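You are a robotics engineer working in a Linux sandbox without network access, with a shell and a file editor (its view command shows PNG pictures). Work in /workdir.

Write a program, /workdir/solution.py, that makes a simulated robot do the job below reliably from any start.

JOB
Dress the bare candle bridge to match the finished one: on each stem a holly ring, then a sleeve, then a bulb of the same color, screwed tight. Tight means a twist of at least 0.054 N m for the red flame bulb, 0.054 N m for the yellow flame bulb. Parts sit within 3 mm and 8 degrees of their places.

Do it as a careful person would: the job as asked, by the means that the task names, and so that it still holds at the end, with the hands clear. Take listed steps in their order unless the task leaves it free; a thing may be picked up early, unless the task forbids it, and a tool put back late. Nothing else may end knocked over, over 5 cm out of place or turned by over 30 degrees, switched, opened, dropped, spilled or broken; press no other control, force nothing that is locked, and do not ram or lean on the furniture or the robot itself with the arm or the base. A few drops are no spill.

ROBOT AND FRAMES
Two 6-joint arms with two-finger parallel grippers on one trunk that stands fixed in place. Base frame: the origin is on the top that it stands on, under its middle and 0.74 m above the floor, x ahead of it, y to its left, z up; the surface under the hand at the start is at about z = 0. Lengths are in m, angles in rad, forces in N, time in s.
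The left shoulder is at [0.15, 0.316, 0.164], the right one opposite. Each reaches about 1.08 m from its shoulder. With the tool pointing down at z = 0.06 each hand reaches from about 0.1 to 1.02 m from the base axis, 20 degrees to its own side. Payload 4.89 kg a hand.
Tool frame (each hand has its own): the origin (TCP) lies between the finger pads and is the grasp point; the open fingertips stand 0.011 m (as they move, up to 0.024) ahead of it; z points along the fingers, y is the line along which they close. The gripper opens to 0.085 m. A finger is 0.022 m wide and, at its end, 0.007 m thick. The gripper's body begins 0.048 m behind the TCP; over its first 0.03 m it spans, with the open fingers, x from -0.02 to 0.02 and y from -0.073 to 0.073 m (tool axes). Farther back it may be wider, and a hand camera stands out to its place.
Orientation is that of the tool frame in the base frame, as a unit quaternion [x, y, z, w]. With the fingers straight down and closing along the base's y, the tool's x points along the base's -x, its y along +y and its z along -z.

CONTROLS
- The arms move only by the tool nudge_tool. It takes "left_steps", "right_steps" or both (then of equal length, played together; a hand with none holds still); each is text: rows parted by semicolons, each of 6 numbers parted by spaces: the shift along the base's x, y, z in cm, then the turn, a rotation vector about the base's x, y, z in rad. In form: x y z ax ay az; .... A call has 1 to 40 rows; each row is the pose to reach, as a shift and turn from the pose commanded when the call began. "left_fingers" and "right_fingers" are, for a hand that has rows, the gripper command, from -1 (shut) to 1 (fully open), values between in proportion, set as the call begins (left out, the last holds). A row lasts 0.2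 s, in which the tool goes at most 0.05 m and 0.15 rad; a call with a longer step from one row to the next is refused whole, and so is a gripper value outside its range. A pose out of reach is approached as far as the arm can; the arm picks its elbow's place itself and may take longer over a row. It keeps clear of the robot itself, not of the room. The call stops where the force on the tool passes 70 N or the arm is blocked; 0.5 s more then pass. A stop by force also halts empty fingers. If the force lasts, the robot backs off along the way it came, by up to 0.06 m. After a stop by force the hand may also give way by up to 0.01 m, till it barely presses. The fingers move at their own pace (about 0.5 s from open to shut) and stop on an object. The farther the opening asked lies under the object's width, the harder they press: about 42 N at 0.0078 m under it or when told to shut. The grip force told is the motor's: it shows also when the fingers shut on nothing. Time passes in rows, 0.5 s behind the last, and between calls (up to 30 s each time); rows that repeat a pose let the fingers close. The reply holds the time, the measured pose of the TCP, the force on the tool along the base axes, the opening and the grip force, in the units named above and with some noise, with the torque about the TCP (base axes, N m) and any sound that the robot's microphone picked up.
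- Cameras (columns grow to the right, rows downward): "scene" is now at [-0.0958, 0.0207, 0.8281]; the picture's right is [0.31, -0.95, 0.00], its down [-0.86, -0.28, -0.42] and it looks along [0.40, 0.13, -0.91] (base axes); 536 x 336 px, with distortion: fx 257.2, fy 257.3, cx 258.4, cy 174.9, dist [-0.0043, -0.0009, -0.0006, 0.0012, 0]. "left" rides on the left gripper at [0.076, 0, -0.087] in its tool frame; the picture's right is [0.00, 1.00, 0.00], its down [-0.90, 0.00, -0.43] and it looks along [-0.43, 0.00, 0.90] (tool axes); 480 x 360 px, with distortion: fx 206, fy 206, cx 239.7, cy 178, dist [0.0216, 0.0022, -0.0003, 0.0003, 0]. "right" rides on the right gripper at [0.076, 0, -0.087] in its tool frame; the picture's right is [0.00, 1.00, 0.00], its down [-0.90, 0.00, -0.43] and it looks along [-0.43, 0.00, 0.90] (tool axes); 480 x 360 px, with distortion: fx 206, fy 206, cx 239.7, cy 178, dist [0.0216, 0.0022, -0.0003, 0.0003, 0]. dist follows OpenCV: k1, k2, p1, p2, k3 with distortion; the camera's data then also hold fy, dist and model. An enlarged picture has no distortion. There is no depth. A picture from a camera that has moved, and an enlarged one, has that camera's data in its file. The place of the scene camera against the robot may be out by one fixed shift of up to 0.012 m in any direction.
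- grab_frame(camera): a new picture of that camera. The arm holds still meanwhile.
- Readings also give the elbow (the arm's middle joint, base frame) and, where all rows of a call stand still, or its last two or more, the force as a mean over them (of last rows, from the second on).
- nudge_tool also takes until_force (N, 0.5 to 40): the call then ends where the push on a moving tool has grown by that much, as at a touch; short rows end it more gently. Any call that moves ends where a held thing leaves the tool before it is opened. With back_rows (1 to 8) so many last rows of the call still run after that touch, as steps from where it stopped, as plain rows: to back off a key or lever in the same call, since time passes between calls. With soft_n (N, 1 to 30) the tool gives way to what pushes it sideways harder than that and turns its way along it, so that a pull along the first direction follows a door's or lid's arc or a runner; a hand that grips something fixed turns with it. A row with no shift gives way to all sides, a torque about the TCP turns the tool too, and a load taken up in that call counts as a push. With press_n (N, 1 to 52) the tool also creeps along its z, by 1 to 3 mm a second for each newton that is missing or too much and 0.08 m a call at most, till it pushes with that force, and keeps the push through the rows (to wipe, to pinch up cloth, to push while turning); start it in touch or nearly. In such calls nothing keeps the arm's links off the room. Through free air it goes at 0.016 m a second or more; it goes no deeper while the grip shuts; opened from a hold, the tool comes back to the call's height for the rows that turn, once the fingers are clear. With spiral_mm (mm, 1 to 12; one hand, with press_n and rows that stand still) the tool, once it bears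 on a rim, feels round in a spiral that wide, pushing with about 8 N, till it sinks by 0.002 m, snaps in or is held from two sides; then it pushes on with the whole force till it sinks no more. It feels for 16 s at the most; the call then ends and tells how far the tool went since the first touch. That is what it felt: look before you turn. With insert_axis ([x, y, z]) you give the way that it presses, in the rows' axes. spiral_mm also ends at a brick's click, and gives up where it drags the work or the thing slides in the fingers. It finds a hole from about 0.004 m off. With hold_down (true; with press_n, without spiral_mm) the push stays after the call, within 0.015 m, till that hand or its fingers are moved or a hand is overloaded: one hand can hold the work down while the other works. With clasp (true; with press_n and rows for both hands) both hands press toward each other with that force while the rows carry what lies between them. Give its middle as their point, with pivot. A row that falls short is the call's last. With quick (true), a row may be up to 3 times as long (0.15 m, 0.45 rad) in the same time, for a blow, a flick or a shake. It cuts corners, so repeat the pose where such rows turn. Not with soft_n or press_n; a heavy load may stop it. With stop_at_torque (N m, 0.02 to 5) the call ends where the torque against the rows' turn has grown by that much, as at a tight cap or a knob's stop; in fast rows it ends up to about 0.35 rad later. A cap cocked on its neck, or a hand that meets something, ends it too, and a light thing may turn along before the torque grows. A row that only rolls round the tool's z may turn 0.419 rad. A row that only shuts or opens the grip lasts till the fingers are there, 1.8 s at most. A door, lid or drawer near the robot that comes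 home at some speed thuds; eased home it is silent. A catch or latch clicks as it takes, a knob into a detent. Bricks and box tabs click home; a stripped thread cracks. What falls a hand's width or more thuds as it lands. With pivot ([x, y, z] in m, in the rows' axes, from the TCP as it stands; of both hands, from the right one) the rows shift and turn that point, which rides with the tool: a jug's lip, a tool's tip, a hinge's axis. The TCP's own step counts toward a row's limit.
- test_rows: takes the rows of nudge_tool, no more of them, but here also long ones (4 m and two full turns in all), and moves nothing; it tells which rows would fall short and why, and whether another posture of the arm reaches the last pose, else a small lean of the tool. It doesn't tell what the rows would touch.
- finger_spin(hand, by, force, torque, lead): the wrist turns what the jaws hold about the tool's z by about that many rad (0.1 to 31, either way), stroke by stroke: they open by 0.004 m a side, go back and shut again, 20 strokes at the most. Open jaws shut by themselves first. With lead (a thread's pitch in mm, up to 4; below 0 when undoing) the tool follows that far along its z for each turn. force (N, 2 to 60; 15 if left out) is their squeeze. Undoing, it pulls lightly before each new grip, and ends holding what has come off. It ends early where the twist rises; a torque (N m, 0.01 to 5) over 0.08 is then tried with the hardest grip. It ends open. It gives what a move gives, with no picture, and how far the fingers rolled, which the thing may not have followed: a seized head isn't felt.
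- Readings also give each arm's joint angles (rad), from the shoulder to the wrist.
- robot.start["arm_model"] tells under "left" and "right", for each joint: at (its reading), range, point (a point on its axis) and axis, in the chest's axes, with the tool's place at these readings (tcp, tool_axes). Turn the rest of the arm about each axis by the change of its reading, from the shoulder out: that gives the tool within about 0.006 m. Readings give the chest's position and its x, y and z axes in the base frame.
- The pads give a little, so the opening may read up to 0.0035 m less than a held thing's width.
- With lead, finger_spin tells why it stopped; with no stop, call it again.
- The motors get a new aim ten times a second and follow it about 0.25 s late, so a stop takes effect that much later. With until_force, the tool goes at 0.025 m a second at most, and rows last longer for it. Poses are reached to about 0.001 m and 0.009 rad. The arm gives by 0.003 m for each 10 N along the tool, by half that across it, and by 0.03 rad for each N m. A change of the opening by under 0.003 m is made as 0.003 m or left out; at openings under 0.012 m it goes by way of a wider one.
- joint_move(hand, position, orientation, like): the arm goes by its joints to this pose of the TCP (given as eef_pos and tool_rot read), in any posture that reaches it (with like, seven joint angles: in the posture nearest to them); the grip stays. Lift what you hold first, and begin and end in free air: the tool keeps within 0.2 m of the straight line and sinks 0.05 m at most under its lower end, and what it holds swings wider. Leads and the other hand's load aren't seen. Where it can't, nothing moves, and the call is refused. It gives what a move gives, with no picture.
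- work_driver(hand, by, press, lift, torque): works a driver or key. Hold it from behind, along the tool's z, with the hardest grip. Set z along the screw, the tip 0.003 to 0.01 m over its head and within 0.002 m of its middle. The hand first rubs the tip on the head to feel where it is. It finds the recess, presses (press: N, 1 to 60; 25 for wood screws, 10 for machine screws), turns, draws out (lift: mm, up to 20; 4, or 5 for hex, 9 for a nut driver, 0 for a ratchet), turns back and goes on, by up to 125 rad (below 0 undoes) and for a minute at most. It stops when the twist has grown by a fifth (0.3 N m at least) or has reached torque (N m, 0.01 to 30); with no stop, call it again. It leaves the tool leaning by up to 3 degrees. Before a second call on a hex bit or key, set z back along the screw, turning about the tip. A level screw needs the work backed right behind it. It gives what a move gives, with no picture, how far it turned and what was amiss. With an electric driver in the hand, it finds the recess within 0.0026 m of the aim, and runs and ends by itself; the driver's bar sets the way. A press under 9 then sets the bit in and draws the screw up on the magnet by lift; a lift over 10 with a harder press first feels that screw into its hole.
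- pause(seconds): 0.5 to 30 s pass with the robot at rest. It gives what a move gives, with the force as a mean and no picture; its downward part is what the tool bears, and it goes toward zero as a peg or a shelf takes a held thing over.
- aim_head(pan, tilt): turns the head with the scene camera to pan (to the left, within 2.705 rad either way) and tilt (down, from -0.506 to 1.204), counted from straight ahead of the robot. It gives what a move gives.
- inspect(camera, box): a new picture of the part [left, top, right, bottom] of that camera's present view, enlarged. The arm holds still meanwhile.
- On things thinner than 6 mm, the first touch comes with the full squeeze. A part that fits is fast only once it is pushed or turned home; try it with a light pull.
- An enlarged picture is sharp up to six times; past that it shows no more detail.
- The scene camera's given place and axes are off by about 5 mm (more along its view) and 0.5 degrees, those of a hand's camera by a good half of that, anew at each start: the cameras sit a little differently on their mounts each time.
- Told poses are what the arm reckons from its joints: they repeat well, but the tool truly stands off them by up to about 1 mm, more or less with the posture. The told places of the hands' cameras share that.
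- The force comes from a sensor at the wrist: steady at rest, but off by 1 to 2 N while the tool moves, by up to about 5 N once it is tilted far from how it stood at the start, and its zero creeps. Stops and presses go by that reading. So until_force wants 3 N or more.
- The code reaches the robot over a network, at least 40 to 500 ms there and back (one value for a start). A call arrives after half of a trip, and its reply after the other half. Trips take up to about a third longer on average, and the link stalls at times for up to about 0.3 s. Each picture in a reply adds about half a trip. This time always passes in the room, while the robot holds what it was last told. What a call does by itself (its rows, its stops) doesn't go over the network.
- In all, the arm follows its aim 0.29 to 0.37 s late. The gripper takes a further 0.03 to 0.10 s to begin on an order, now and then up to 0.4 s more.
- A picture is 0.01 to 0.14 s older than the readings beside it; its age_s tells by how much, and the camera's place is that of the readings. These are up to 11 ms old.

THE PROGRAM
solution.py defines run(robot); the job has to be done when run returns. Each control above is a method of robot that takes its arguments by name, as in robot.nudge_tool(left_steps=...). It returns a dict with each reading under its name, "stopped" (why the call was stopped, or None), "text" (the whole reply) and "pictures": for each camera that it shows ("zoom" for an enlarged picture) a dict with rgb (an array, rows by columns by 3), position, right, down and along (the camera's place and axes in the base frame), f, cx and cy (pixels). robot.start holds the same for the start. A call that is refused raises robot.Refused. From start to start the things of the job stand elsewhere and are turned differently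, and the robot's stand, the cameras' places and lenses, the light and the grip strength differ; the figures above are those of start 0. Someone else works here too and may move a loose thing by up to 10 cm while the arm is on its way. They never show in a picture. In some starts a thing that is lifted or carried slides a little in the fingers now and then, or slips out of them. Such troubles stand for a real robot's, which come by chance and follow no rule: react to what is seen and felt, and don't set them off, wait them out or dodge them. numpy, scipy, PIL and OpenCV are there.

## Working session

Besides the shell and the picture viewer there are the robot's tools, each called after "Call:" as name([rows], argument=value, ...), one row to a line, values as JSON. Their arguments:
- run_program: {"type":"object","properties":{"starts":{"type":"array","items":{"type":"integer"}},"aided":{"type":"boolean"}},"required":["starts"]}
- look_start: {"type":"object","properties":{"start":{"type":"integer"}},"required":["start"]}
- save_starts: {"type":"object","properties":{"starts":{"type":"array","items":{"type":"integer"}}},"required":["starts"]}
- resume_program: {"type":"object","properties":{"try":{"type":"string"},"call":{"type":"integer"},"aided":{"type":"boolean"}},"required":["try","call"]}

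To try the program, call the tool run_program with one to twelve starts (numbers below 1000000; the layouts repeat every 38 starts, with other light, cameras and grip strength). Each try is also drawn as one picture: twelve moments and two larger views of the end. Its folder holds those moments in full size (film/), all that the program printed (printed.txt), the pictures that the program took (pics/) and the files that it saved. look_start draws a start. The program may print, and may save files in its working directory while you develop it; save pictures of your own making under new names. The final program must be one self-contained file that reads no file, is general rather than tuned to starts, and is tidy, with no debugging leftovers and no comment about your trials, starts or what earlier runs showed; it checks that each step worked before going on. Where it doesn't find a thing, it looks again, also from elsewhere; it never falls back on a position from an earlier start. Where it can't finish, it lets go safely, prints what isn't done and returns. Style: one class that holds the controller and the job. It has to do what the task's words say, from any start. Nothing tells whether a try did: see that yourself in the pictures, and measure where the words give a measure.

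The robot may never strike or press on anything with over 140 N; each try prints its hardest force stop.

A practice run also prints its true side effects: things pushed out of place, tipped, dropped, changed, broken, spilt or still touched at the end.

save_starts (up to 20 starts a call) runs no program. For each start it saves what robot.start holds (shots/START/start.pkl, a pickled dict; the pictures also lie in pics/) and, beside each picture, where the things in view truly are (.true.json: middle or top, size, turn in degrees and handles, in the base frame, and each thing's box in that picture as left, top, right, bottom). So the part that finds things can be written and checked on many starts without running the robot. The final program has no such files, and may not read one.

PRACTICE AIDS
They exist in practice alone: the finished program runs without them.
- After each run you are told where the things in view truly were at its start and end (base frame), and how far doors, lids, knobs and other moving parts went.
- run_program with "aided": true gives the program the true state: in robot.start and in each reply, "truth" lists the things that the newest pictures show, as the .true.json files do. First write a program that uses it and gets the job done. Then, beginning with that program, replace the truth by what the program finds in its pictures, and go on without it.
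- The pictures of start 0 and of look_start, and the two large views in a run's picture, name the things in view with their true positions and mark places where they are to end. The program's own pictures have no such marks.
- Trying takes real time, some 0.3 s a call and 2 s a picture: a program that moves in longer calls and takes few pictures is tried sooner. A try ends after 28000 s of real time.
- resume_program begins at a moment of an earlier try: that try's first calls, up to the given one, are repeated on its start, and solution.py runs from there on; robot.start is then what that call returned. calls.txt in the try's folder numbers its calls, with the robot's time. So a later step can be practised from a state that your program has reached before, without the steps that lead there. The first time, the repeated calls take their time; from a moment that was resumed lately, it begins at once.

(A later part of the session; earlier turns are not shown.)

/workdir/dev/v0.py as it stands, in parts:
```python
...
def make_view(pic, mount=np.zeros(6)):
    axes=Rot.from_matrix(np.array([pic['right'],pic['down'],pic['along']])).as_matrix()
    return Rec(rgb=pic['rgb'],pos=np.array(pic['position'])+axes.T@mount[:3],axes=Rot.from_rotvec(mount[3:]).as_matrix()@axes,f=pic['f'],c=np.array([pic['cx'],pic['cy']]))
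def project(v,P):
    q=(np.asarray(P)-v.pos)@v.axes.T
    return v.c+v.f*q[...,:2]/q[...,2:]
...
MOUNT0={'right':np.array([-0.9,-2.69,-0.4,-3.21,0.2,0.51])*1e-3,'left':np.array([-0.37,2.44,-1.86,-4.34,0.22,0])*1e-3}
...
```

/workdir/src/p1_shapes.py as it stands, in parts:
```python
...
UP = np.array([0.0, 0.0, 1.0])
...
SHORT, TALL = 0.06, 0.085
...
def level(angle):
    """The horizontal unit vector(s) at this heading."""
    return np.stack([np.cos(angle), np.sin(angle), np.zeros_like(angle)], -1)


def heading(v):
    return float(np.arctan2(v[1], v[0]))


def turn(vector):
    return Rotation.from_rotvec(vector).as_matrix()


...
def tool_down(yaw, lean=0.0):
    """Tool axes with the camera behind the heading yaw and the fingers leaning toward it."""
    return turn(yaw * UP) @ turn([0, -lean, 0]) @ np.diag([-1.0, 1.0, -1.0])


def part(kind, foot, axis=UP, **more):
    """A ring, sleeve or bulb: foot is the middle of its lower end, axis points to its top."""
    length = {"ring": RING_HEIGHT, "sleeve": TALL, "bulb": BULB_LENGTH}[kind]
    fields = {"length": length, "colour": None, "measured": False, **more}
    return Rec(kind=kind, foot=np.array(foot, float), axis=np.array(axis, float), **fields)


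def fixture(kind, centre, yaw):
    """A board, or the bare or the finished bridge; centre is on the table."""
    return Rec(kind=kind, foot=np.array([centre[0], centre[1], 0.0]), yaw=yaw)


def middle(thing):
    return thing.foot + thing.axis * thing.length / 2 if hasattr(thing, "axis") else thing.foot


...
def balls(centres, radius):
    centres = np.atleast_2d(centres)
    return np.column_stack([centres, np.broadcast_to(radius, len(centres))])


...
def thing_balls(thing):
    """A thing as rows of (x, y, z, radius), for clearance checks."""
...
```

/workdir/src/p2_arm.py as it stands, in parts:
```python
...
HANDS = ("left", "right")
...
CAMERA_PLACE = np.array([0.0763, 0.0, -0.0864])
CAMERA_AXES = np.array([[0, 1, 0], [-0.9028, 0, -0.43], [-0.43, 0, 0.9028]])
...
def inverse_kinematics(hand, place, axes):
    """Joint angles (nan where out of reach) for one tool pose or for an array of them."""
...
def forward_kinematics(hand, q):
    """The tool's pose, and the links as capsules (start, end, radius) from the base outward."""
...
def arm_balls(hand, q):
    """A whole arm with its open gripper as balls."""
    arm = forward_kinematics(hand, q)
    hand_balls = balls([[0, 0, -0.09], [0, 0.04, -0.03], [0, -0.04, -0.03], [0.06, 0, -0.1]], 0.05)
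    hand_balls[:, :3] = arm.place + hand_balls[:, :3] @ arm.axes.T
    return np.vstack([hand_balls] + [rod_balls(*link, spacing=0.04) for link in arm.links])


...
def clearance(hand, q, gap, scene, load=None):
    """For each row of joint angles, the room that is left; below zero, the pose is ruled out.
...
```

```bash
cd /workdir; cat src/p2_arm.py; cat dev/lib.py dev/x0.py
```

```text
# ---------------------------------------------------------------- the arms

HANDS = ("left", "right")
SIDE = {"left": 1.0, "right": -1.0}
SHOULDER = {"left": np.array([0.06, 0.42, 0.164]), "right": np.array([0.06, -0.42, 0.164])}
UPPER_ARM, FOREARM, WRIST_OFFSET, WRIST_LINK, TOOL_LENGTH = 0.425, 0.392, 0.134, 0.1, 0.242
JOINT_LOW = np.array([-2.9, -1.55, 0.3, -1.05, 0.4, -2.9])
JOINT_HIGH = np.array([2.9, 1.85, 2.82, 4.6, 2.74, 2.9])
FULL_GAP = 0.085
CAMERA_PLACE = np.array([0.0763, 0.0, -0.0864])
CAMERA_AXES = np.array([[0, 1, 0], [-0.9028, 0, -0.43], [-0.43, 0, 0.9028]])
TRUNK = np.vstack([
    rod_balls([0, 0, 0.1], [-0.14, 0, 0.8], 0.024, 0.02),
    balls([-0.11, 0, 0.85], 0.1),
    balls(0.034 * level(np.arange(12) * np.pi / 6) + 0.03 * UP, 0.02),
    balls([0, 0, 0.06], 0.04),
    rod_balls([-0.11, 0.015, 0.094], [0.065, 0.015, 0.094], 0.014, 0.014),
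    rod_balls([-0.11, -0.015, 0.094], [0.065, -0.015, 0.094], 0.014, 0.014),
])


def arm_plane(hand, first_joint):
    """The direction in which an arm points, and the one toward its shoulder's side."""
    angle = -SIDE[hand] * first_joint
    return level(angle), SIDE[hand] * level(angle - np.pi / 2)


def inverse_kinematics(hand, place, axes):
    """Joint angles (nan where out of reach) for one tool pose or for an array of them."""
    side, z = SIDE[hand], axes[..., 2]
    wrist = place - TOOL_LENGTH * z - SHOULDER[hand]
    with np.errstate(invalid="ignore"):
        q1 = (-side * np.arctan2(wrist[..., 1], wrist[..., 0])
              - np.arcsin(WRIST_OFFSET / np.hypot(wrist[..., 0], wrist[..., 1])))
        ahead, across = arm_plane(hand, q1)
        link = side * unit(np.cross(across, z))
        wrist = wrist - WRIST_LINK * link
        out, up = dot(wrist, ahead), wrist[..., 2]
        q3 = np.arccos((out**2 + up**2 - UPPER_ARM**2 - FOREARM**2) / (2 * UPPER_ARM * FOREARM))
        q2 = np.arctan2(out, up) - np.arctan2(FOREARM * np.sin(q3), UPPER_ARM + FOREARM * np.cos(q3))
        q4 = q2 + q3 + np.pi / 2 - np.arctan2(dot(link, ahead), link[..., 2])
        q4 = (q4 + 1.335) % (2 * np.pi) - 1.335
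        q5 = np.arccos(np.clip(dot(across, z), -1, 1))
        q6 = -side * np.arctan2(dot(np.cross(-link, axes[..., 0]), z), dot(-link, axes[..., 0]))
    return np.stack([q1, q2, q3, q4, q5, q6], -1)


def forward_kinematics(hand, q):
    """The tool's pose, and the links as capsules (start, end, radius) from the base outward."""
    side, base = SIDE[hand], SHOULDER[hand]
    ahead, across = arm_plane(hand, q[..., 0])

    def pitched(angle):
        return np.sin(angle)[..., None] * ahead + np.cos(angle)[..., None] * UP

    elbow = base + UPPER_ARM * pitched(q[..., 1])
    forearm_end = elbow + FOREARM * pitched(q[..., 1] + q[..., 2])
    link = pitched(q[..., 1] + q[..., 2] - q[..., 3] + np.pi / 2)
    wrist = forearm_end + WRIST_OFFSET * across + WRIST_LINK * link
    z = np.cos(q[..., 4:5]) * across + side * np.sin(q[..., 4:5]) * np.cross(link, across)
    x = -np.cos(q[..., 5:6]) * link + side * np.sin(q[..., 5:6]) * np.cross(z, link)
    column = base + 0 * across
    links = [
        (column - 0.14 * UP, column + 0.02 * UP, 0.06),
        (column + 0.038 * across, column + 0.158 * across, 0.06),
        (column + 0.138 * across, elbow + 0.138 * across, 0.05),
        (elbow + 0.027 * across, elbow + 0.147 * across, 0.055),
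        (elbow + 0.007 * across, forearm_end + 0.007 * across, 0.04),
        (forearm_end - 0.013 * across, forearm_end + 0.127 * across, 0.042),
        (wrist - 0.12 * link, wrist, 0.042),
        (wrist - 0.02 * z, wrist + 0.09 * z, 0.042),
    ]
    return Rec(place=wrist + TOOL_LENGTH * z, axes=np.stack([x, np.cross(z, x), z], -1), links=links)


def fingertip(gap):
    """How far the fingertips stand ahead of the TCP at this opening."""
    return 0.024 - 0.0572 * (1 - np.sqrt(1 - ((gap / 2 - 0.005) / 0.0572) ** 2))


def gripper_boxes(gap):
    """The gripper as boxes in the tool frame: their middles and half sizes."""
    tip, half, width = fingertip(gap), gap / 2, 0.064 + 0.009 * gap / FULL_GAP
    spans = [((-0.02, 0.02), (-width, width), (-0.1, -0.046)),
             ((-0.038, 0.038), (-0.042, 0.042), (-0.145, -0.078)),
             ((0.062, 0.1), (-0.015, 0.015), (-0.12, -0.079)),
             ((0.036, 0.07), (-0.006, 0.006), (-0.125, -0.098)),
             ((-0.056, -0.036), (-0.016, 0.016), (-0.13, -0.082))]
    for s in (1, -1):
        spans += [((-0.011, 0.011), (s * half, s * (half + 0.008)), (tip - 0.012, tip)),
                  ((-0.011, 0.011), (s * half, s * (half + 0.014)), (tip - 0.038, tip - 0.012)),
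                  ((-0.018, 0.018), (s * half, s * (half + 0.032)), (tip - 0.07, tip - 0.038))]
    spans = np.array(spans)
    return spans.mean(-1), np.abs(np.diff(spans)[..., 0]) / 2


def arm_balls(hand, q):
    """A whole arm with its open gripper as balls."""
    arm = forward_kinematics(hand, q)
    hand_balls = balls([[0, 0, -0.09], [0, 0.04, -0.03], [0, -0.04, -0.03], [0.06, 0, -0.1]], 0.05)
    hand_balls[:, :3] = arm.place + hand_balls[:, :3] @ arm.axes.T
    return np.vstack([hand_balls] + [rod_balls(*link, spacing=0.04) for link in arm.links])


def links_to_balls(links, cloud):
    """For each pose, the least distance from the capsules to balls (shared or one set per pose)."""
    least = np.inf
    for start, end, radius in links:
        span, offset = (end - start)[:, None], cloud[..., :3] - start[:, None]
        t = np.clip(dot(offset, span) / dot(span, span), 0, 1)[..., None]
        distance = np.linalg.norm(offset - t * span, axis=-1) - cloud[..., 3] - radius
        least = np.minimum(least, distance.min(-1))
    return least


def hand_to_balls(arm, gap, cloud, load=None):
    """For each pose, the least distance (up to 0.06) from the gripper and its load to balls."""
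    local = (cloud[..., :3] - arm.place[:, None]) @ arm.axes
    radii = np.broadcast_to(cloud[..., 3], local.shape[:2])
    near = np.linalg.norm(local - [0, 0, -0.04], axis=-1) < radii + 0.18
    pose, local, radii = np.nonzero(near)[0], local[near][:, None], radii[near]
    middles, halves = gripper_boxes(gap)
    distance = np.linalg.norm(np.maximum(np.abs(local - middles) - halves, 0), axis=-1).min(-1)
    if load is not None:
        to_load = np.linalg.norm(local - load[:, :3], axis=-1) - load[:, 3]
        distance = np.minimum(distance, to_load.min(-1))
    least = np.full(len(arm.place), 0.06)
    np.minimum.at(least, pose, distance - radii)
    return least


def clearance(hand, q, gap, scene, load=None):
    """For each row of joint angles, the room that is left; below zero, the pose is ruled out.

    scene holds the things and the other arm as balls, and the x of the wall. The margins that the
    robot keeps from itself are taken off; the fingers may come close to the table.
    """
    room = np.full(len(q), -1.0)
    valid = np.all((q >= JOINT_LOW) & (q <= JOINT_HIGH), axis=-1)
    if not valid.any():
        return room
    arm = forward_kinematics(hand, q[valid])
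    t = np.linspace(0, 1, 9)[:, None]
    inner = np.concatenate([
        np.concatenate([a[:, None] + t * (b - a)[:, None], np.full((len(a), 9, 1), r)], -1)
        for a, b, r in arm.links[:3]], 1)
    middles, halves = (b[:5] for b in gripper_boxes(gap))
    centres = arm.place[:, None] + middles @ arm.axes.transpose(0, 2, 1)
    extents = halves @ np.abs(arm.axes).transpose(0, 2, 1)
    wrist_ends = np.stack([end for link in arm.links[4:] for end in link[:2]], 1)
    wrist = np.einsum("ij,ij->i", arm.links[7][0] - SHOULDER[hand], arm_plane(hand, q[valid, 0])[0])
    gaps = [
        links_to_balls(arm.links[5:], inner) - 0.034,
        hand_to_balls(arm, gap, inner, load) - 0.028,
        links_to_balls(arm.links[1:], scene.other_arm) - 0.045,
        hand_to_balls(arm, gap, scene.other_arm, load) - 0.04,
        links_to_balls(arm.links[1:], TRUNK) - 0.004,
        hand_to_balls(arm, gap, TRUNK, load) - 0.002,
        links_to_balls(arm.links[1:2] + arm.links[4:], scene.things[::2]) - 0.012,
        hand_to_balls(arm, gap, scene.things, load),
        (centres - extents)[..., 2].min(-1) - 0.002,
        wrist_ends[..., 2].min(-1) - 0.06,
        scene.wall - (centres + extents)[..., 0].max(-1),
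        scene.wall - wrist_ends[..., 0].max(-1) - 0.045,
        wrist - 0.08,
    ]
    room[valid] = np.min(gaps, axis=0)
    return room


import numpy as np, cv2, pickle, json
from scipy.spatial.transform import Rotation as Rot
def down(yaw=0.0, lean=0.0):
    """tool pointing down; camera on the side opposite to heading yaw; lean tips fingers toward heading"""
    return Rot.from_euler('z',yaw)*Rot.from_euler('y',-lean)*Rot.from_quat([0,1,0,0])
class C:
    def __init__(s,robot):
        s.r=robot; s.last=robot.start; s.n=0
        s.cmd={h:s.pose(h) for h in('left','right')}
        s.truth=robot.start.get('truth')
    def pose(s,h): return np.array(s.last[h+'_eef_pos']),Rot.from_quat(s.last[h+'_tool_rot'])
    def call(s,name,**k):
        r=getattr(s.r,name)(**k)
        if 'left_eef_pos' in r or 'right_eef_pos' in r: s.last={**s.last,**r}
        return r
    def go(s,h,p=None,R=None,f=None,step=0.04,hold=0,**k):
        p0,R0=s.cmd[h]
        p=p0 if p is None else np.array(p,float); R=R0 if R is None else R
        rv=(R*R0.inv()).as_rotvec(); d=p-p0
        n=max(1,int(np.ceil(max(np.linalg.norm(d)/step,np.linalg.norm(rv)/0.14))))
        rows=[np.r_[d*100*i/n,rv*i/n] for i in range(1,n+1)]
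        rows+=rows[-1:]*hold
        kw={h+'_steps':'; '.join(' '.join('%.4f'%v for v in r) for r in rows)}
        if f is not None: kw[h+'_fingers']=f
        r=s.call('nudge_tool',**kw,**k)
        s.cmd[h]=(p,R)
        if r['stopped'] or k: s.cmd[h]=s.pose(h)
        return r
    def save(s,name,pic):
        pickle.dump(pic,open(name+'.pkl','wb'))
        cv2.imwrite(name+'.png',pic['rgb'][:,:,::-1])
def proj(pic,P):
    d=np.atleast_2d(P)-pic['position']
    z=d@pic['along']
    return np.c_[pic['cx']+pic['f']*(d@pic['right'])/z,pic['cy']+pic.get('fy',pic['f'])*(d@pic['down'])/z]
np.set_printoptions(precision=4,suppress=True,linewidth=200)
NM=np.array([[0,1,0],[-0.9028,0,-0.43],[-0.43,0,0.9028]]); M0=np.array([0.0763,0,-0.0864])
def gapcmd(g): return g/0.0425-1
class X(C):
    def zoom(s,h,P,half,name=None):
        p,R=s.pose(h); M=R.as_matrix()
        v=Rec(pos=p+M@M0,axes=NM@M.T,f=206,c=np.array([240,178]))
        u,w=project(v,P); half=max(30,half*206/np.linalg.norm(P-v.pos))
        u=np.clip(u,half*4/3,480-half*4/3); w=np.clip(w,half,360-half)
        r=s.call('inspect',camera=h,box=[int(u-half*4/3),int(w-half),int(u+half*4/3),int(w+half)])
        pic=r['pictures']['zoom']; v=make_view(pic,MOUNT0[h]); t=make_view(pic)
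        v.tR=t.axes.T@NM; v.tp=t.pos-v.tR@M0
        if name: cv2.imwrite(name+'.png',v.rgb[:,:,::-1]); pickle.dump(v,open(name+'.pkl','wb'))
        return v
    def rep(s,tag,h,r=None):
        l=s.last
        print(tag,'t',l['time_s'],'p',l[h+'_eef_pos'],'F',l[h+'_wrist_force'],'T',l[h+'_torque'],'gap',l[h+'_finger_gap'],l[h+'_gripper_force'],'stop',l['stopped'])
        if r is not None: print('   ',[x for x in r['text'].split('\n') if not x.startswith(('left_','right_','chest','head','time_s','right joints','left joints'))])
    def held(s,h,o,ax,solids,name,half=0.035,sig=(0.003,0.001,0.003,0.03,0.1)):
        p,R=s.pose(h); v=s.zoom(h,p+R.apply(o+0.02*ax),half,name)
        F=np.c_[np.cross([0,1,0],ax),[0,1,0],ax]
        def pose(x):
            Q=F@Rot.from_rotvec([x[3],x[4],0]).as_matrix()
            return v.tp+v.tR@(o+0.029*ax+x[:3]-0.029*Q[:,2]),v.tR@Q
        f=fit_outline(v,pose,np.zeros(5),np.array(sig),solids,keep=lambda L:L[:,2]<0.022)
        cv2.imwrite(name+'_fit.png',draw(v,f)); print(name,f.x,f.good)
        return v.tR.T@(f.o-v.tp),v.tR.T@f.R[:,2],v
```

```bash
cd /workdir; cat dev/v0.py dev/k0.py dev/e3.py dev/truth.py dev/t6.py
```

```text
import numpy as np, cv2
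from types import SimpleNamespace as Rec
from scipy.spatial.transform import Rotation as Rot
from scipy.optimize import least_squares
from scipy.ndimage import map_coordinates
def make_view(pic, mount=np.zeros(6)):
    axes=Rot.from_matrix(np.array([pic['right'],pic['down'],pic['along']])).as_matrix()
    return Rec(rgb=pic['rgb'],pos=np.array(pic['position'])+axes.T@mount[:3],axes=Rot.from_rotvec(mount[3:]).as_matrix()@axes,f=pic['f'],c=np.array([pic['cx'],pic['cy']]))
def project(v,P):
    q=(np.asarray(P)-v.pos)@v.axes.T
    return v.c+v.f*q[...,:2]/q[...,2:]
def on_plane(v,uv,z):
    uv=np.asarray(uv,float)
    d=np.concatenate([(uv-v.c)/v.f,np.ones(uv.shape[:-1]+(1,))],-1)@v.axes
    return v.pos+d*((z-v.pos[2])/d[...,2:])
def sample(img,uv):
    sh=uv.shape[:-1]; uv=uv.reshape(sh[0],-1,2).astype('f4')
    o=cv2.remap(img,uv[...,0],uv[...,1],cv2.INTER_LINEAR,borderMode=cv2.BORDER_REPLICATE)
    return o.reshape(sh+img.shape[2:])
def polar(v,c,rs,n=72):
    a=np.arange(n)*2*np.pi/n
    P=c+np.stack([np.cos(a),np.sin(a),0*a],-1)[:,None]*rs[None,:,None]
    return sample(v.rgb.astype('f4'),project(v,P))
def find_circle(v,centre,edges,reach):
    """edges: (radius, sign) pairs; sign +1 brighter outside, -1 darker outside, 0 either"""
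    centre=np.array(centre,float)
    res=max(np.linalg.norm(centre-v.pos)/v.f,0.00012)
    rmax=max(r for r,_ in edges)
    n=int((rmax+reach)/res)+6
    g=np.arange(-n,n+1)*res
    X,Y=np.meshgrid(g,g)
    im=sample(v.rgb,project(v,centre+np.stack([X,Y,0*X],-1))).astype('f4')
    lum=cv2.GaussianBlur(np.log(im@np.float32([0.45,0.45,0.1])+20),(0,0),1.0)
    gy,gx=np.gradient(lum)
    norm=np.hypot(gx,gy)+0.02
    gx,gy=gx/norm,gy/norm
    k=int(rmax/res)+3
    U,V=np.meshgrid(np.arange(-k,k+1),np.arange(-k,k+1)); D=np.hypot(U,V)+1e-6
    score=0
    for r,sign in edges:
        w=np.exp(-0.5*(D-r/res)**2); w/=w.sum(); ux,uy=U/D,V/D
        terms=[(gx,sign*ux),(gy,sign*uy)] if sign else [(gx*gx-gy*gy,(ux*ux-uy*uy)/2),(gx*gy,2*ux*uy)]
        for a,b in terms: score=score+cv2.matchTemplate(a.astype('f4'),(w*b).astype('f4'),cv2.TM_CCORR)
    _,best,_,at=cv2.minMaxLoc(score)
    c=np.array(at,float)+k
    a=np.arange(90)*2*np.pi/90; U=np.c_[np.cos(a),np.sin(a)]
    r,sign=edges[0]; r=r/res
    for width in (3.5,2.5):
        t=np.arange(-width,width+0.01,0.25)
        prof=sample(lum,c+U[:,None]*(r+t)[None,:,None])
        d=sign*(prof[:,4:]-prof[:,:-4]); t=t[2:-2]
        w=np.maximum(d-0.6*d.max(1,keepdims=True),0); ok=d.max(1)>0.015
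        off=(w*t).sum(1)/(w.sum(1)+1e-9)
        A=np.c_[U,np.ones(len(U))][ok]
        x=least_squares(lambda x:A@x-off[ok],np.zeros(3),loss='cauchy',f_scale=0.4).x
        c=c+x[:2]; r+=x[2]
    good=np.sum(np.abs(A@x-off[ok])<0.8)/len(U)
    return Rec(centre=centre+np.r_[(c-n)*res,0],radius=r*res,score=best/len(edges),good=good)
GLASS=[(0.012,0.0075),(0.0235,0.011),(0.034,0.011),(0.046,0.0073),(0.057,0.002)]
THREAD=[(0.0,0.0042),(0.002,0.0058),(0.012,0.0058)]
ANG=np.arange(48)*2*np.pi/48
def frame(axis):
    a=np.array(axis,float); a/=np.linalg.norm(a)
    x=np.cross([0,1,0] if abs(a[1])<0.9 else [1,0,0],a); x/=np.linalg.norm(x)
    return np.c_[x,np.cross(a,x),a]
def lathe(profile): return np.vstack([np.c_[r*np.cos(ANG),r*np.sin(ANG),np.full(len(ANG),s)] for s,r in profile])
def outline(v,o,R,solids,step=4):
    hulls=[]
    for P in solids:
        uv=project(v,o+P@R.T).astype('f4'); i=cv2.convexHull(uv,returnPoints=False)[:,0]; hulls.append((P[i],uv[i]))
    L,Nn,K=[],[],[]
    for k,(P,uv) in enumerate(hulls):
        e=np.roll(uv,-1,0)-uv; l=np.linalg.norm(e,axis=1); cum=np.r_[0,np.cumsum(l)]
        t=np.arange(0,cum[-1],step); i=np.clip(np.searchsorted(cum,t,'right')-1,0,len(l)-1); w=((t-cum[i])/(l[i]+1e-9))[:,None]
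        z=((o+P@R.T)-v.pos)@v.axes[2]; j=(i+1)%len(l)
        w3=w/z[j,None]/(w/z[j,None]+(1-w)/z[i,None])
        pts=uv[i]+w*e[i]; keep=np.ones(len(t),bool)
        for m,(_,other) in enumerate(hulls):
            if m!=k: keep&=np.array([cv2.pointPolygonTest(other,(float(a),float(b)),True)<-2 for a,b in pts])
        L.append((P[i]*(1-w3)+P[j]*w3)[keep]); Nn.append((np.c_[e[i,1],-e[i,0]]/(l[i,None]+1e-9))[keep]); K.append(np.full(keep.sum(),k))
    return np.vstack(L),np.vstack(Nn),np.concatenate(K)
def fit_outline(v,pose,x0,sig,solids,reaches=(20,8,4,3),keep=None):
    x=np.array(x0,float); x0=x.copy()
    im=cv2.GaussianBlur(v.rgb.astype('f4'),(0,0),0.8)
    f=np.log(im+15); f=f[...,0]-0.6*f[...,1]-0.4*f[...,2]
    for reach in reaches:
        o,R=pose(x); L,N,K=outline(v,o,R,solids)
        if keep is not None: m=keep(L); L,N,K=L[m],N[m],K[m]
        uv=project(v,o+L@R.T)
        t=np.arange(-reach-1,reach+1.01,0.5)
        at=uv[:,None]+N[:,None]*t[None,:,None]
        if reach>5: p=sample(f,at); d=p[:,:-4]-p[:,4:]
        else: p=sample(im,at); d=np.linalg.norm(p[:,:-4]-p[:,4:],axis=-1)
        t=t[2:-2]; w=np.maximum(d-0.7*d.max(1,keepdims=True),0)
        w*=np.abs(t[None]-t[d.argmax(1)][:,None])<2.1
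        tgt=uv+N*((w*t).sum(1)/(w.sum(1)+1e-9))[:,None]
        sc=max(0.5,reach/6)
        def res(x):
            o,R=pose(x); e=((project(v,o+L@R.T)-tgt)*N).sum(1)
            return np.r_[np.sign(e)*sc*np.sqrt(np.log1p((e/sc)**2))/2,(x-x0)/sig]
        x=least_squares(res,x,x_scale=sig).x
    o,R=pose(x); uv=project(v,o+L@R.T); e=((uv-tgt)*N).sum(1)
    return Rec(x=x,o=o,R=R,uv=uv,tgt=tgt,e=e,L=L,good=np.mean(np.abs(e)<1.2))
def draw(v,f):
    im=v.rgb[:,:,::-1].copy()
    for p in f.uv: cv2.circle(im,tuple(int(round(a*8)) for a in p),4,(255,255,0),-1,cv2.LINE_AA,3)
    return im
MOUNT0={'right':np.array([-0.9,-2.69,-0.4,-3.21,0.2,0.51])*1e-3,'left':np.array([-0.37,2.44,-1.86,-4.34,0.22,0])*1e-3}
BULB=[lathe(GLASS),lathe(THREAD)]
def lying(x):
    a=np.array([np.cos(x[2])*np.cos(x[3]),np.sin(x[2])*np.cos(x[3]),np.sin(x[3])]); h=np.array([-np.sin(x[2]),np.cos(x[2]),0])
    return np.array([x[0],x[1],x[4]])-0.0285*a,np.c_[h,np.cross(a,h),a]
SIDE={'left':1.0,'right':-1.0}
UP=np.array([0,0,1.0])
BASE={'left':np.array([0.06,0.42,0.164]),'right':np.array([0.06,-0.42,0.164])}
def unit(v): return v/(np.linalg.norm(v,axis=-1,keepdims=True)+1e-12)
def dot(a,b): return np.sum(a*b,-1)
def arm_axes(hand,q1):
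    s=SIDE[hand]; h=-s*q1; z=np.zeros_like(h)
    return np.stack([np.cos(h),np.sin(h),z],-1),s*np.stack([np.sin(h),-np.cos(h),z],-1)
def ik(hand,p,R,flip=1):
    """p (n,3), R (n,3,3) -> q (n,6), nan where out of reach"""
    s=SIDE[hand]; z=R[...,2]; w=p-0.242*z-BASE[hand]; d=np.hypot(w[...,0],w[...,1])
    with np.errstate(invalid='ignore'):
        q1=-s*np.arctan2(w[...,1],w[...,0])-np.arcsin(0.134/d)
        u,n=arm_axes(hand,q1); m=flip*s*unit(np.cross(n,z)); w=w-0.1*m
        a,b=dot(w,u),w[...,2]
        q3=np.arccos((a*a+b*b-0.425**2-0.392**2)/(2*0.425*0.392))
        q2=np.arctan2(a,b)-np.arctan2(0.392*np.sin(q3),0.425+0.392*np.cos(q3))
        q4=(q2+q3+np.pi/2-np.arctan2(dot(m,u),m[...,2])+1.335)%(2*np.pi)-1.335
        q5=flip*np.arccos(np.clip(dot(n,z),-1,1))
        q6=-s*np.arctan2(dot(np.cross(-m,R[...,0]),z),dot(-m,R[...,0]))
    return np.stack([q1,q2,q3,q4,q5,q6],-1)
def fk(hand,q):
    s=SIDE[hand]; u,n=arm_axes(hand,q[...,0])
    def tilt(a): return np.sin(a)[...,None]*u+np.cos(a)[...,None]*UP
    upper,fore,m=tilt(q[...,1]),tilt(q[...,1]+q[...,2]),tilt(q[...,1]+q[...,2]-q[...,3]+np.pi/2)
    elbow=BASE[hand]+0.425*upper; w1=elbow+0.392*fore; w=w1+0.134*n+0.1*m
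    z=np.cos(q[...,4:5])*n+np.sin(q[...,4:5])*s*np.cross(m,n)
    x=-np.cos(q[...,5:6])*m+s*np.sin(q[...,5:6])*np.cross(z,m)
    return Rec(p=w+0.242*z,R=np.stack([x,np.cross(z,x),z],-1),n=n,m=m,elbow=elbow,w1=w1,w=w,upper=upper,fore=fore)
def run(robot):
    c=X(robot); h='right'
    B=np.array([0.2840,-0.1223,0.011]); yaw=-1.6124; a=np.array([np.cos(yaw),np.sin(yaw),0])
    c.go('left',[0.42,0.35,0.3],down(-1.57,0.6))
    c.go('left',[0.37,0.2,0.2],down(-2.4,0.8))
    R=down(yaw,-np.pi/4); z=R.apply([0,0,1])
    cross=B-0.0285*a+0.023*a; P=cross-0.021*z
    c.go(h,P+[0,0,0.25],down(yaw))
    c.go(h,P+[0,0,0.06],R,f=gapcmd(0.04),hold=1)
    c.zoom(h,B,0.04,'a_pre')
    c.go(h,P,until_force=5); c.rep('down',h)
    r=c.go(h,f=gapcmd(0.018),hold=3); c.rep('grip',h,r)
    c.go(h,P+[0,0,0.05],hold=1); c.rep('lift',h)
    o=R.inv().apply(B-0.0285*a-P); ax=R.inv().apply(a)
    c.zoom(h,B+[0,0,0.05],0.04,'b_lift')
    c.go(h,P+[0,0,0.22],down(yaw))
    c.go(h,None,down(0.8))
    R2=down(0.8,np.pi/4)
    c.go(h,None,R2,hold=1)
    o,ax,v=c.held(h,o,ax,BULB,'c_held'); print(o,ax)
    S=np.array([0.2517,0.0898,0.142])
    w=R2.apply(ax); R2=Rot.from_rotvec(np.cross(w,[0,0,1]))*R2
    c.go(h,S+[0,0,0.06]-R2.apply(o),R2)
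    c.go(h,S+[0,0,0.004]-R2.apply(o),R2,hold=2)
    o,ax,v=c.held(h,o,ax,BULB,'d_held'); print(o,ax,'tip',v.tp+v.tR@o)
    c.zoom('left',S+[0,0,0.015],0.02,'e_side')
    c.rep('above',h)
import json,pickle,numpy as np
def truth_things(s,ns):
    T={}
    for c in ['scene','left','right']:
        for t in json.load(open(f'/workdir/shots/{s}/pics/000_{c}.true.json'))['things']: T[t['name'],tuple(t['centre'])]=t
    return [conv(t,ns) for t in T.values()]
def conv(t,ns):
    n=t['name']; c=np.array(t['centre']); yaw=np.radians(t['yaw']); lv=ns['level'](yaw)
    if 'bridge' in n: return ns['fixture']('finished' if 'fin' in n else 'bare',c,yaw)
    if 'board' in n or 'holder' in n: return ns['fixture']('board',c,yaw)
    kind='ring' if 'ring' in n else 'sleeve' if 'sleeve' in n else 'bulb'; L=t['size'][2]
    ax=ns['UP'] if t['tilt']<45 else -lv
    return ns['part'](kind,c-ax*L/2,ax,length=L,colour=n.split()[0] if kind=='bulb' else None)
import sys,time; sys.path.insert(0,'dev')
exec(open('src/p1_shapes.py').read()+open('src/p2_arm.py').read())
from truth import *
PARK=np.array([-2.8,-0.2,0.75,0.55,np.pi/2,0])
def best(hand,things,th,poses,gap):
    other='left' if hand=='right' else 'right'
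    fin=[t for t in things if t.kind=='finished'][0]
    sc=Rec(things=np.vstack([thing_balls(t) for t in things if t is not th]),other_arm=arm_balls(other,PARK),wall=fin.foot[0]+0.13)
    P=np.array([p for p,R in poses]); R=np.array([R for p,R in poses]); room=np.full(len(P),1.)
    for dz in(0,0.02,0.045,0.08,0.12):
        ok=room>0
        if ok.any(): room[ok]=np.minimum(room[ok],clearance(hand,inverse_kinematics(hand,P[ok]+dz*UP,R[ok]),gap,sc))
    return room.max()
t0=time.time()
for s in range(38):
    things=truth_things(s,globals()); out=[]
    for th in things:
        if not hasattr(th,'axis'): continue
        res={}
        if not is_lying(th):
            gap=0.062 if th.kind=='ring' else 0.036
            c=th.foot+(0.002 if th.kind=='ring' else th.length-0.02)*UP
            for lean in(0,0.35,-0.35):
                poses=[(c+(0.011*abs(np.sin(lean)))*UP-fingertip(gap)*tool_down(y,lean)[:,2],tool_down(y,lean)) for y in np.arange(24)*np.pi/12]
                res[lean]=[best(h,things,th,poses,gap) for h in HANDS]
                if max(res[lean])>0.006: break
        else:
            for lean in(0,0.4,-0.4):
                poses=[(middle(th)+0.015*UP,tool_down(heading(th.axis)+y,lean)) for y in(0,np.pi)]
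                res[lean]=[best(h,things,th,poses,0.034) for h in HANDS]
                if max(res[lean])>0.006: break
        if len(res)>1: print(s,th.kind,is_lying(th),middle(th).round(3),{k:np.round(v,3).tolist() for k,v in res.items()})
print(time.time()-t0)
```

View /workdir/start0/pics/000_scene.png

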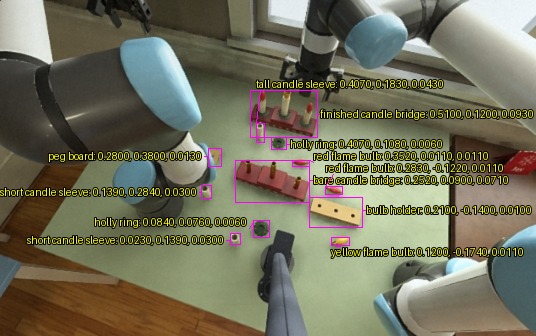

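```bash
cd /workdir; cat >> src/p2_arm.py <<'EOF'
def joint_path(hand, corners, step=1.0):
    """Joint angles along straight joint moves, spaced by step times the length of a fast row."""
    fine = np.vstack([np.linspace(a, b, 40, endpoint=False) for a, b in zip(corners, corners[1:])]
                     + [corners[-1]])
    arm = forward_kinematics(hand, fine)
    turns = Rotation.from_matrix(arm.axes[1:] @ arm.axes[:-1].transpose(0, 2, 1)).magnitude()
    lengths = np.max([np.linalg.norm(np.diff(arm.place, axis=0), axis=1) / ROW_SHIFT,
                      turns / ROW_TURN, np.abs(np.diff(fine, axis=0)).max(1) / ROW_JOINT], axis=0)
    done = np.concatenate([[0], np.cumsum(lengths + 1e-9)])
    marks = eased(done[-1] / step) * done[-1]
    return np.column_stack([np.interp(marks, done, q) for q in fine.T])


def eased(length):
    """Fractions of a way of this many full steps, with shorter steps at both ends."""
    index = np.arange(int(np.ceil(length + 1.0)))
    steps = np.minimum(1.0, 0.5 * (1 + np.minimum(index, index[::-1])))
    return np.cumsum(steps) / steps.sum()


def straight_path(start, end, shift=ROW_SHIFT):
    """Places and axes along the straight way between two poses."""
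    spin = Rotation.from_matrix(end[1] @ start[1].T).as_rotvec()
    length = max(np.linalg.norm(end[0] - start[0]) / shift, np.linalg.norm(spin) / ROW_TURN)
    t = eased(length)[:, None]
    return start[0] + t * (end[0] - start[0]), turn(t * spin) @ start[1]


def find_route(hand, start, goal, room):
    """Corners of a short joint path on which room stays positive, or None."""
    floor = min(0.0, room(np.array([start, goal])).min() - 0.002)

    def is_free(a, b):
        path = joint_path(hand, [a, b], 0.4)
        return room(path[2::5]).min(initial=1) > floor and room(path).min() > floor

    if floor < -0.5:
        return None
    if is_free(start, goal):
        return [start, goal]
    random = np.random.default_rng(0)
    trees = ([[start]], [[goal]])
    for spread in (0.5, 1.0, 1.5, 2.5):
        share = np.clip(random.uniform(-0.3, 1.3, (200, 1)), 0, 1)
        stops = start + share * (goal - start) + spread * random.normal(size=(200, 6)) * ROUTE_SPREAD
        stops = stops[room(stops) > 0.004]
        detours = sum(np.linalg.norm((stops - q) * JOINT_WEIGHTS, axis=1) for q in (start, goal))
        for stop in stops[np.argsort(detours)[:25]]:
            found = []
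            for tree in trees:
                near = sorted(tree[1:], key=lambda way: np.abs(way[-1] - stop).max())[:2]
                found.append(next((w for w in tree[:1] + near if is_free(w[-1], stop)), None))
                if found[-1]:
                    tree.append(found[-1] + [stop])
            if all(found):
                return found[0] + [stop] + found[1][::-1]
    return None


EOF
python3 - <<'EOF'
import re
p='/workdir/src/p2_arm.py'; s=open(p).read()
s=s.replace("FULL_GAP = 0.085\n","""JOINT_WEIGHTS = np.array([1.0, 1.0, 1.0, 0.6, 0.6, 0.4])
ROUTE_SPREAD = np.array([0.3, 0.3, 0.4, 0.4, 0.2, 0.3])
PARKED = np.array([-2.8, -0.2, 0.75, 0.55, np.pi / 2, 0.0])
ROW_SHIFT, ROW_TURN, ROW_JOINT = 0.047, 0.143, 0.2
FULL_GAP = 0.085
""")
open(p,'w').write(s)
EOF
cat > src/p5_motion.py <<'EOF'
# ---------------------------------------------------------------- the controller and the job


class Failed(Exception):
    """A step did not work out."""


class BridgeDresser:
    """Finds the things, and fits rings, sleeves and bulbs to the bare bridge."""

    def __init__(self, robot):
        self.robot = robot
        self.reading = dict(robot.start)
        self.things = []
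        self.wall = 0.6
        self.load = {hand: None for hand in HANDS}
        self.opening = {hand: FULL_GAP for hand in HANDS}
        self.mount = {camera: np.zeros(6) for camera in HANDS + ("scene",)}

    # ------------------------------------------------------------ moving

    def call(self, control, **arguments):
        try:
            reply = getattr(self.robot, control)(**arguments)
        except self.robot.Refused as reason:
            raise Failed(f"{control} was refused: {reason}") from reason
        self.reading.update(reply)
        return reply

    def pose(self, hand):
        axes = Rotation.from_quat(self.reading[f"{hand}_tool_rot"]).as_matrix()
        return np.array(self.reading[f"{hand}_eef_pos"]), axes

    def joints(self, hand):
        return np.delete(self.reading[f"{hand}_joint angles"], 2)

    def gap(self, hand):
        return self.reading[f"{hand}_finger_gap"]

    def force(self, hand):
        return np.array(self.reading[f"{hand}_wrist_force"])

    def scene(self, hand, without=(), margin=0.0):
        other = HANDS[1 - HANDS.index(hand)]
        clouds = [thing_balls(t) for t in self.things if not any(t is w for w in without)]
        cloud = np.vstack(clouds + [balls([0, 0, 0.0], 0.01)]) + [0, 0, 0, margin]
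        return Rec(things=cloud, other_arm=arm_balls(other, self.joints(other)), wall=self.wall)

    def rows(self, hand, places, axes):
        place, now = self.pose(hand)
        steps = np.hstack([100 * (places - place), Rotation.from_matrix(axes @ now.T).as_rotvec()])
        return "; ".join(" ".join(f"{value:.4f}" for value in row) for row in steps)

    def follow(self, hand, places, axes, opening=None, **options):
        """Plays poses as rows; returns why the call was stopped, if it was."""
        if opening is not None:
            self.opening[hand] = opening
            options[f"{hand}_fingers"] = float(np.clip(2 * opening / FULL_GAP - 1, -1, 1))
        for part_of_way in np.array_split(np.arange(len(places)), (len(places) + 39) // 40):
            options[f"{hand}_steps"] = self.rows(hand, places[part_of_way], axes[part_of_way])
            reply = self.call("nudge_tool", **options)
            if reply["stopped"]:
                return reply["stopped"]
            if "out of reach" in reply["text"]:
                raise Failed("a pose was out of reach")
        return None

    def slide(self, hand, place, axes=None, shift=ROW_SHIFT, rest=1, **options):
        """Moves the tool along a straight line and rests there for some rows."""
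        start = self.pose(hand)
        places, frames = straight_path(start, (place, start[1] if axes is None else axes), shift)
        index = np.minimum(np.arange(len(places) + rest), len(places) - 1)
        return self.follow(hand, places[index], frames[index], **options)

    def stay(self, hand, rows=2, **options):
        place, axes = self.pose(hand)
        return self.follow(hand, np.array([place] * rows), np.array([axes] * rows), **options)

    def travel(self, hand, goal, opening=None):
        """Takes the arm round all known things to these joint angles."""
        start, scene = self.joints(hand), self.scene(hand, margin=0.015)
        load = thing_balls(self.load[hand]) if self.load[hand] else None
        gap = max(self.gap(hand), opening or 0)
        route = find_route(hand, start, goal, lambda q: clearance(hand, q, gap, scene, load))
        if route is None:
            raise Failed("no free way was found")
        path = joint_path(hand, route)
        arm = forward_kinematics(hand, np.vstack([path, path[-1]]))
        stopped = self.follow(hand, arm.place, arm.axes, opening)
        if stopped:
            raise Failed(f"the {hand} arm was stopped on its way: {stopped}")

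EOF
cat runs/007_start0/calls.txt | head -20; cat runs/007_start0/printed.txt | head -30; grep -n "" dev/lay.txt | head -16; cat shots/0/pics/000_scene.true.json | head -c 1500
```

```text
1 3.2 s nudge_tool
2 5.5 s nudge_tool
3 8.9 s nudge_tool
4 11.0 s nudge_tool
5 11.2 s inspect
6 12.5 s nudge_tool
7 14.4 s nudge_tool
8 15.5 s nudge_tool
9 15.7 s inspect
10 18.0 s nudge_tool
11 22.5 s nudge_tool
12 24.8 s nudge_tool
13 25.0 s inspect
14 28.2 s nudge_tool
15 29.9 s nudge_tool
16 30.2 s inspect
17 30.6 s inspect
down t 12.5 p [0.2837, -0.1317, 0.093] F [2.1, 1.6, 1.0] T [-0.29, 0.22, 0.21] gap 0.0401 0.1 stop None
grip t 14.4 p [0.2837, -0.1317, 0.0929] F [2.2, 1.6, 1.1] T [-0.29, 0.22, 0.2] gap 0.018 0.0 stop None
    []
lift t 15.5 p [0.2837, -0.1317, 0.0929] F [2.0, 1.7, 1.1] T [-0.31, 0.22, 0.18] gap 0.018 0.0 stop None
c_held [-0.0014  0.     -0.0006 -0.0064 -0.0544] 0.391304347826087
[ 0.0138 -0.0001  0.0378] [-0.6676  0.0064 -0.7444]
d_held [ 0.     -0.0002 -0.001  -0.0138  0.0252] 0.5606060606060606
[ 0.0144 -0.0008  0.0363] [-0.686   0.0202 -0.7273] tip [0.2516 0.0876 0.1639]
above t 29.9 p [0.2419, 0.0785, 0.2006] F [1.6, 0.2, 0.8] T [-0.1, 0.22, 0.12] gap 0.018 0.1 stop None
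1:== 0 [0.4382, 0.5691, 0.35] [0.3854, 0.0509, 0.3146] [0.311, 1.133] [-0.0001, -0.0001, 0.164] [-0.0958  0.0207  0.8281]
2:    bare candle bridge [0.252, 0.09, 0.071] [0.25, 0.072, 0.142] -92.0 0 [0.0, 0.142] 
3:    bulb holder [0.21, -0.14, 0.01] [0.16, 0.05, 0.02] -90.0 0 [0.0, 0.02] 
4:    finished candle bridge [0.51, 0.12, 0.093] [0.25, 0.072, 0.186] -90.0 0 [0.0, 0.186] 
5:    holly ring [0.084, 0.076, 0.006] [0.05, 0.05, 0.012] -19.0 0 [0.0, 0.012] 
6:    holly ring [0.183, 0.35, 0.006] [0.05, 0.05, 0.012] 178.0 0 [0.0, 0.012] 
7:    holly ring [0.407, 0.108, 0.006] [0.05, 0.05, 0.012] -20.0 0 [0.0, 0.012] 
8:    peg board [0.28, 0.38, 0.013] [0.16, 0.056, 0.026] -90.0 0 [0.0, 0.026] 
9:    red flame bulb [0.283, -0.122, 0.011] [0.022, 0.022, 0.057] 86.0 90 [0.0, 0.022] 
10:    red flame bulb [0.352, 0.011, 0.011] [0.022, 0.022, 0.057] -163.0 90 [-0.003, 0.024] 
11:    short candle sleeve [0.023, 0.139, 0.03] [0.024, 0.024, 0.06] -35.0 0 [0.0, 0.06] 
12:    short candle sleeve [0.139, 0.284, 0.03] [0.024, 0.024, 0.06] 103.0 0 [0.0, 0.06] 
13:    tall candle sleeve [0.407, 0.183, 0.043] [0.024, 0.024, 0.085] 55.0 0 [0.0, 0.085] 
14:    yellow flame bulb [0.12, -0.174, 0.011] [0.022, 0.022, 0.057] 127.0 90 [0.0, 0.022] 
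15:== 1 [0.5871, 0.5104, 0.2681] [0.561, -0.0253, 0.3125] [0.119, 1.129] [-0.0002, -0.0001, 0.1639] [-0.0928  0.008   0.8282]
16:    bare candle bridge [0.24, -0.019, 0.071] [0.25, 0.072, 0.142] -144.0 0 [0.0, 0.142] 
{"time_s": 0.0, "things": [{"name": "bare candle bridge", "centre": [0.252, 0.09, 0.071], "size": [0.25, 0.072, 0.142], "yaw": -92.0, "tilt": 0, "foot_top_z": [0.0, 0.142], "box": [235, 160, 309, 202]}, {"name": "holly ring", "centre": [0.183, 0.35, 0.006], "size": [0.05, 0.05, 0.012], "yaw": 178.0, "tilt": 0, "foot_top_z": [0.0, 0.012]}, {"name": "short candle sleeve", "centre": [0.139, 0.284, 0.03], "size": [0.024, 0.024, 0.06], "yaw": 103.0, "tilt": 0, "foot_top_z": [0.0, 0.06], "box": [201, 185, 211, 198]}, {"name": "holly ring", "centre": [0.084, 0.076, 0.006], "size": [0.05, 0.05, 0.012], "yaw": -19.0, "tilt": 0, "foot_top_z": [0.0, 0.012], "box": [253, 220, 269, 237]}, {"name": "tall candle sleeve", "centre": [0.407, 0.183, 0.043], "size": [0.024, 0.024, 0.085], "yaw": 55.0, "tilt": 0, "foot_top_z": [0.0, 0.085], "box": [256, 123, 264, 142]}, {"name": "holly ring", "centre": [0.407, 0.108, 0.006], "size": [0.05, 0.05, 0.012], "yaw": -20.0, "tilt": 0, "foot_top_z": [0.0, 0.012], "box": [271, 137, 286, 149]}, {"name": "short candle sleeve", "centre": [0.023, 0.139, 0.03], "size": [0.024, 0.024, 0.06], "yaw": -35.0, "tilt": 0, "foot_top_z": [0.0, 0.06], "box": [230, 233, 240, 244]}, {"name": "red flame bulb", "centre": [0.283, -0.122, 0.011], "size": [0.022, 0.022, 0.057], "yaw": 86.0, "tilt": 90, "foot_top_z": [0.0, 0.022], "box": [325, 186, 342, 194]}, {"name": "yellow flame bulb", "centre": [0.12, -0.174, 0.011], "size": [0.022, 0.022, 0.057], "yaw": 127.0, "tilt": 90,
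```

```bash
cd /workdir; cat > dev/h0.py <<'EOF'
# ---- dev helpers
import pickle
from scipy.spatial.transform import Rotation as Rot
np.set_printoptions(precision=4,suppress=True,linewidth=200)
def things0():
    T=[fixture('bare',(0.252,0.09),np.radians(-92)),fixture('finished',(0.51,0.12),-np.pi/2),fixture('board',(0.21,-0.14),-np.pi/2),fixture('board',(0.28,0.38),-np.pi/2)]
    T+=[part('ring',(x,y,0)) for x,y in((0.084,0.076),(0.183,0.35),(0.407,0.108))]
    T+=[part('sleeve',(x,y,0),length=l) for x,y,l in((0.023,0.139,SHORT),(0.139,0.284,SHORT),(0.407,0.183,TALL))]
    for x,y,a in((0.284,-0.1223,-92.4),(0.352,0.011,109),(0.12,-0.174,-53)):
        ax=level(np.radians(a)); T.append(part('bulb',np.array([x,y,0.011])-ax*0.0285,ax))
    return T
class Exp(BridgeDresser):
    def rep(s,tag,h,r=None):
        l=s.reading
        print(tag,'t',l['time_s'],'p',l[h+'_eef_pos'],'F',l[h+'_wrist_force'],'T',l[h+'_torque'],'gap',l[h+'_finger_gap'],l[h+'_gripper_force'],'stop',l['stopped'])
        x=[x for x in l['text'].split('\n') if not x.startswith(('left_','right_','chest','head','time_s','right joint','left joint'))]
        if x: print('    ',x)
    def zoom(s,h,P,half,name):
        p,M=s.pose(h)
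        v=Rec(pos=p+M@CAMERA_PLACE,axes=CAMERA_AXES@M.T,f=206,c=np.array([240,178]))
        u,w=project(v,P); half=max(30,half*206/np.linalg.norm(P-v.pos))
        u=np.clip(u,half*4/3,480-half*4/3); w=np.clip(w,half,360-half)
        r=s.robot.inspect(camera=h,box=[int(u-half*4/3),int(w-half),int(u+half*4/3),int(w+half)])
        pic=r['pictures']['zoom']; v=make_view(pic,MOUNT0[h]); t=make_view(pic)
        v.tR=t.axes.T@CAMERA_AXES; v.tp=t.pos-v.tR@CAMERA_PLACE
        cv2.imwrite(name+'.png',v.rgb[:,:,::-1]); pickle.dump(vars(v),open(name+'.pkl','wb'))
        for t in r.get('truth') or []:
            if np.linalg.norm(np.array(t['centre'])-P)<0.07: print('      truth',name,t['name'],t['centre'],t['yaw'],t['tilt'])
        return v
    def room(s,h,poses,gap,without=(),load=None,lifts=(0,0.02,0.05,0.08)):
        sc=s.scene(h,without); P=np.array([p for p,R in poses]); R=np.array([R for p,R in poses])
        return np.min([clearance(h,inverse_kinematics(h,P+dz*UP,R),gap,sc,load) for dz in lifts],0)
    def goto(s,h,p,R,opening=None): s.travel(h,inverse_kinematics(h,np.array(p,float),R),opening)
EOF
cat > dev/t7.py <<'EOF'
exec(''.join(open(f).read() for f in ['src/p1_shapes.py','src/p2_arm.py','src/p5_motion.py','dev/v0.py','dev/h0.py']))
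import time
st=pickle.load(open('shots/0/start.pkl','rb'))
e=Exp(Rec(start=st)); e.things=things0(); e.wall=0.64
for h in HANDS:
    t=time.time(); sc=e.scene(h,margin=0.015)
    r=find_route(h,e.joints(h),PARKED,lambda q:clearance(h,q,0.085,sc)); print(h,None if r is None else (len(r),len(joint_path(h,r))),time.time()-t)
    e.reading[h+'_joint angles']=np.insert(PARKED,2,0)
S=np.array([0.2517,0.0898,0.142])
for h in HANDS:
  for b in e.things[-3:]:
    for lean in (0,0.3,0.5,0.785):
      poses=[(middle(b)-0.013*tool_down(heading(b.axis)+y,s*lean)[:,2],tool_down(heading(b.axis)+y,s*lean)) for y,s in((0,-1),(np.pi,1))]
      print(h,middle(b),lean,e.room(h,poses,0.034,[b]))
  for lean in (1.57,1.27,1.07,0.785,-0.785,-1.07,-1.27,-1.57):
    poses=[(S+0.022*UP-0.013*tool_down(y,lean)[:,2],tool_down(y,lean)) for y in np.arange(12)*np.pi/6]
    print(h,lean,e.room(h,poses,0.034).round(3))
EOF
python3 dev/t7.py
```

```text
left (2, 21) 0.018774747848510742
right (3, 33) 0.07555937767028809
left [ 0.284  -0.1223  0.011 ] 0 [0.0137 0.0137]
left [ 0.284  -0.1223  0.011 ] 0.3 [0.0115 0.0115]
left [ 0.284  -0.1223  0.011 ] 0.5 [0.0053 0.0053]
left [ 0.284  -0.1223  0.011 ] 0.785 [-0.0027 -0.0027]
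left [0.352 0.011 0.011] 0 [0.02 0.02]
left [0.352 0.011 0.011] 0.3 [0.014 0.014]
left [0.352 0.011 0.011] 0.5 [0.0098 0.0051]
left [0.352 0.011 0.011] 0.785 [-0.0038 -0.0038]
left [ 0.12  -0.174  0.011] 0 [0.02 0.02]
left [ 0.12  -0.174  0.011] 0.3 [0.0147 0.0147]
left [ 0.12  -0.174  0.011] 0.5 [ 0.0096 -1.    ]
left [ 0.12  -0.174  0.011] 0.785 [ 0.0018 -1.    ]
left 1.57 [-1. -1. -1. -1. -1. -1. -1. -1. -1. -1. -1. -1.]
left 1.27 [-1.    -1.     0.014 -1.    -1.    -1.    -1.     0.014  0.014 -1.    -1.    -1.   ]
left 1.07 [ 0.013  0.013  0.013  0.013 -1.    -1.    -1.     0.013  0.013  0.013 -1.    -1.   ]
left 0.785 [ 0.013  0.013  0.013  0.013 -1.    -1.     0.013  0.013  0.013  0.012 -0.017  0.012]
left -0.785 [ 0.013  0.013  0.013  0.012 -0.017 -1.     0.013  0.013  0.013  0.013  0.012  0.012]
left -1.07 [ 0.013  0.013  0.013  0.013 -1.    -1.     0.013  0.013  0.013  0.013  0.013  0.013]
left -1.27 [ 0.01   0.014  0.014 -1.    -1.    -1.    -1.    -1.     0.014  0.014  0.014  0.014]
left -1.57 [-0.036 -0.017  0.015 -1.    -1.    -1.    -1.    -1.     0.015  0.012  0.015  0.015]
right [ 0.284  -0.1223  0.011 ] 0 [0.0137 0.0137]
right [ 0.284  -0.1223  0.011 ] 0.3 [0.0115 0.0115]
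right [ 0.284  -0.1223  0.011 ] 0.5 [0.0006 0.0006]
right [ 0.284  -0.1223  0.011 ] 0.785 [-1. -1.]
right [0.352 0.011 0.011] 0 [0.02 0.02]
right [0.352 0.011 0.011] 0.3 [0.014 0.014]
right [0.352 0.011 0.011] 0.5 [0.0098 0.0051]
right [0.352 0.011 0.011] 0.785 [-0.0038 -0.0038]
right [ 0.12  -0.174  0.011] 0 [-0.0026 -0.0026]
right [ 0.12  -0.174  0.011] 0.3 [-1. -1.]
right [ 0.12  -0.174  0.011] 0.5 [-1. -1.]
right [ 0.12  -0.174  0.011] 0.785 [-1. -1.]
right 1.57 [-1.    -0.044 -1.    -1.    -1.    -1.    -1.    -1.    -1.    -1.    -1.    -1.   ]
right 1.27 [-1.    -0.003  0.014  0.014 -1.     0.014 -1.    -1.    -1.    -1.    -0.013  0.014]
right 1.07 [-0.032  0.013  0.013  0.013  0.013  0.013  0.013 -1.    -1.    -1.     0.013  0.013]
right 0.785 [ 0.012  0.013  0.013  0.013  0.012  0.012  0.013 -1.    -1.     0.012  0.012  0.012]
right -0.785 [ 0.013  0.013  0.013  0.012  0.012  0.012  0.012  0.013 -1.     0.013  0.012  0.012]
right -1.07 [ 0.013  0.013  0.013  0.013  0.013  0.013 -0.032  0.013 -1.     0.013  0.013  0.013]
right -1.27 [ 0.01   0.014  0.014  0.014 -0.013  0.014 -1.    -0.003 -1.     0.014 -1.     0.014]
right -1.57 [-0.036 -0.017  0.015  0.012 -0.04  -1.    -1.    -1.    -1.    -1.    -1.     0.015]
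```

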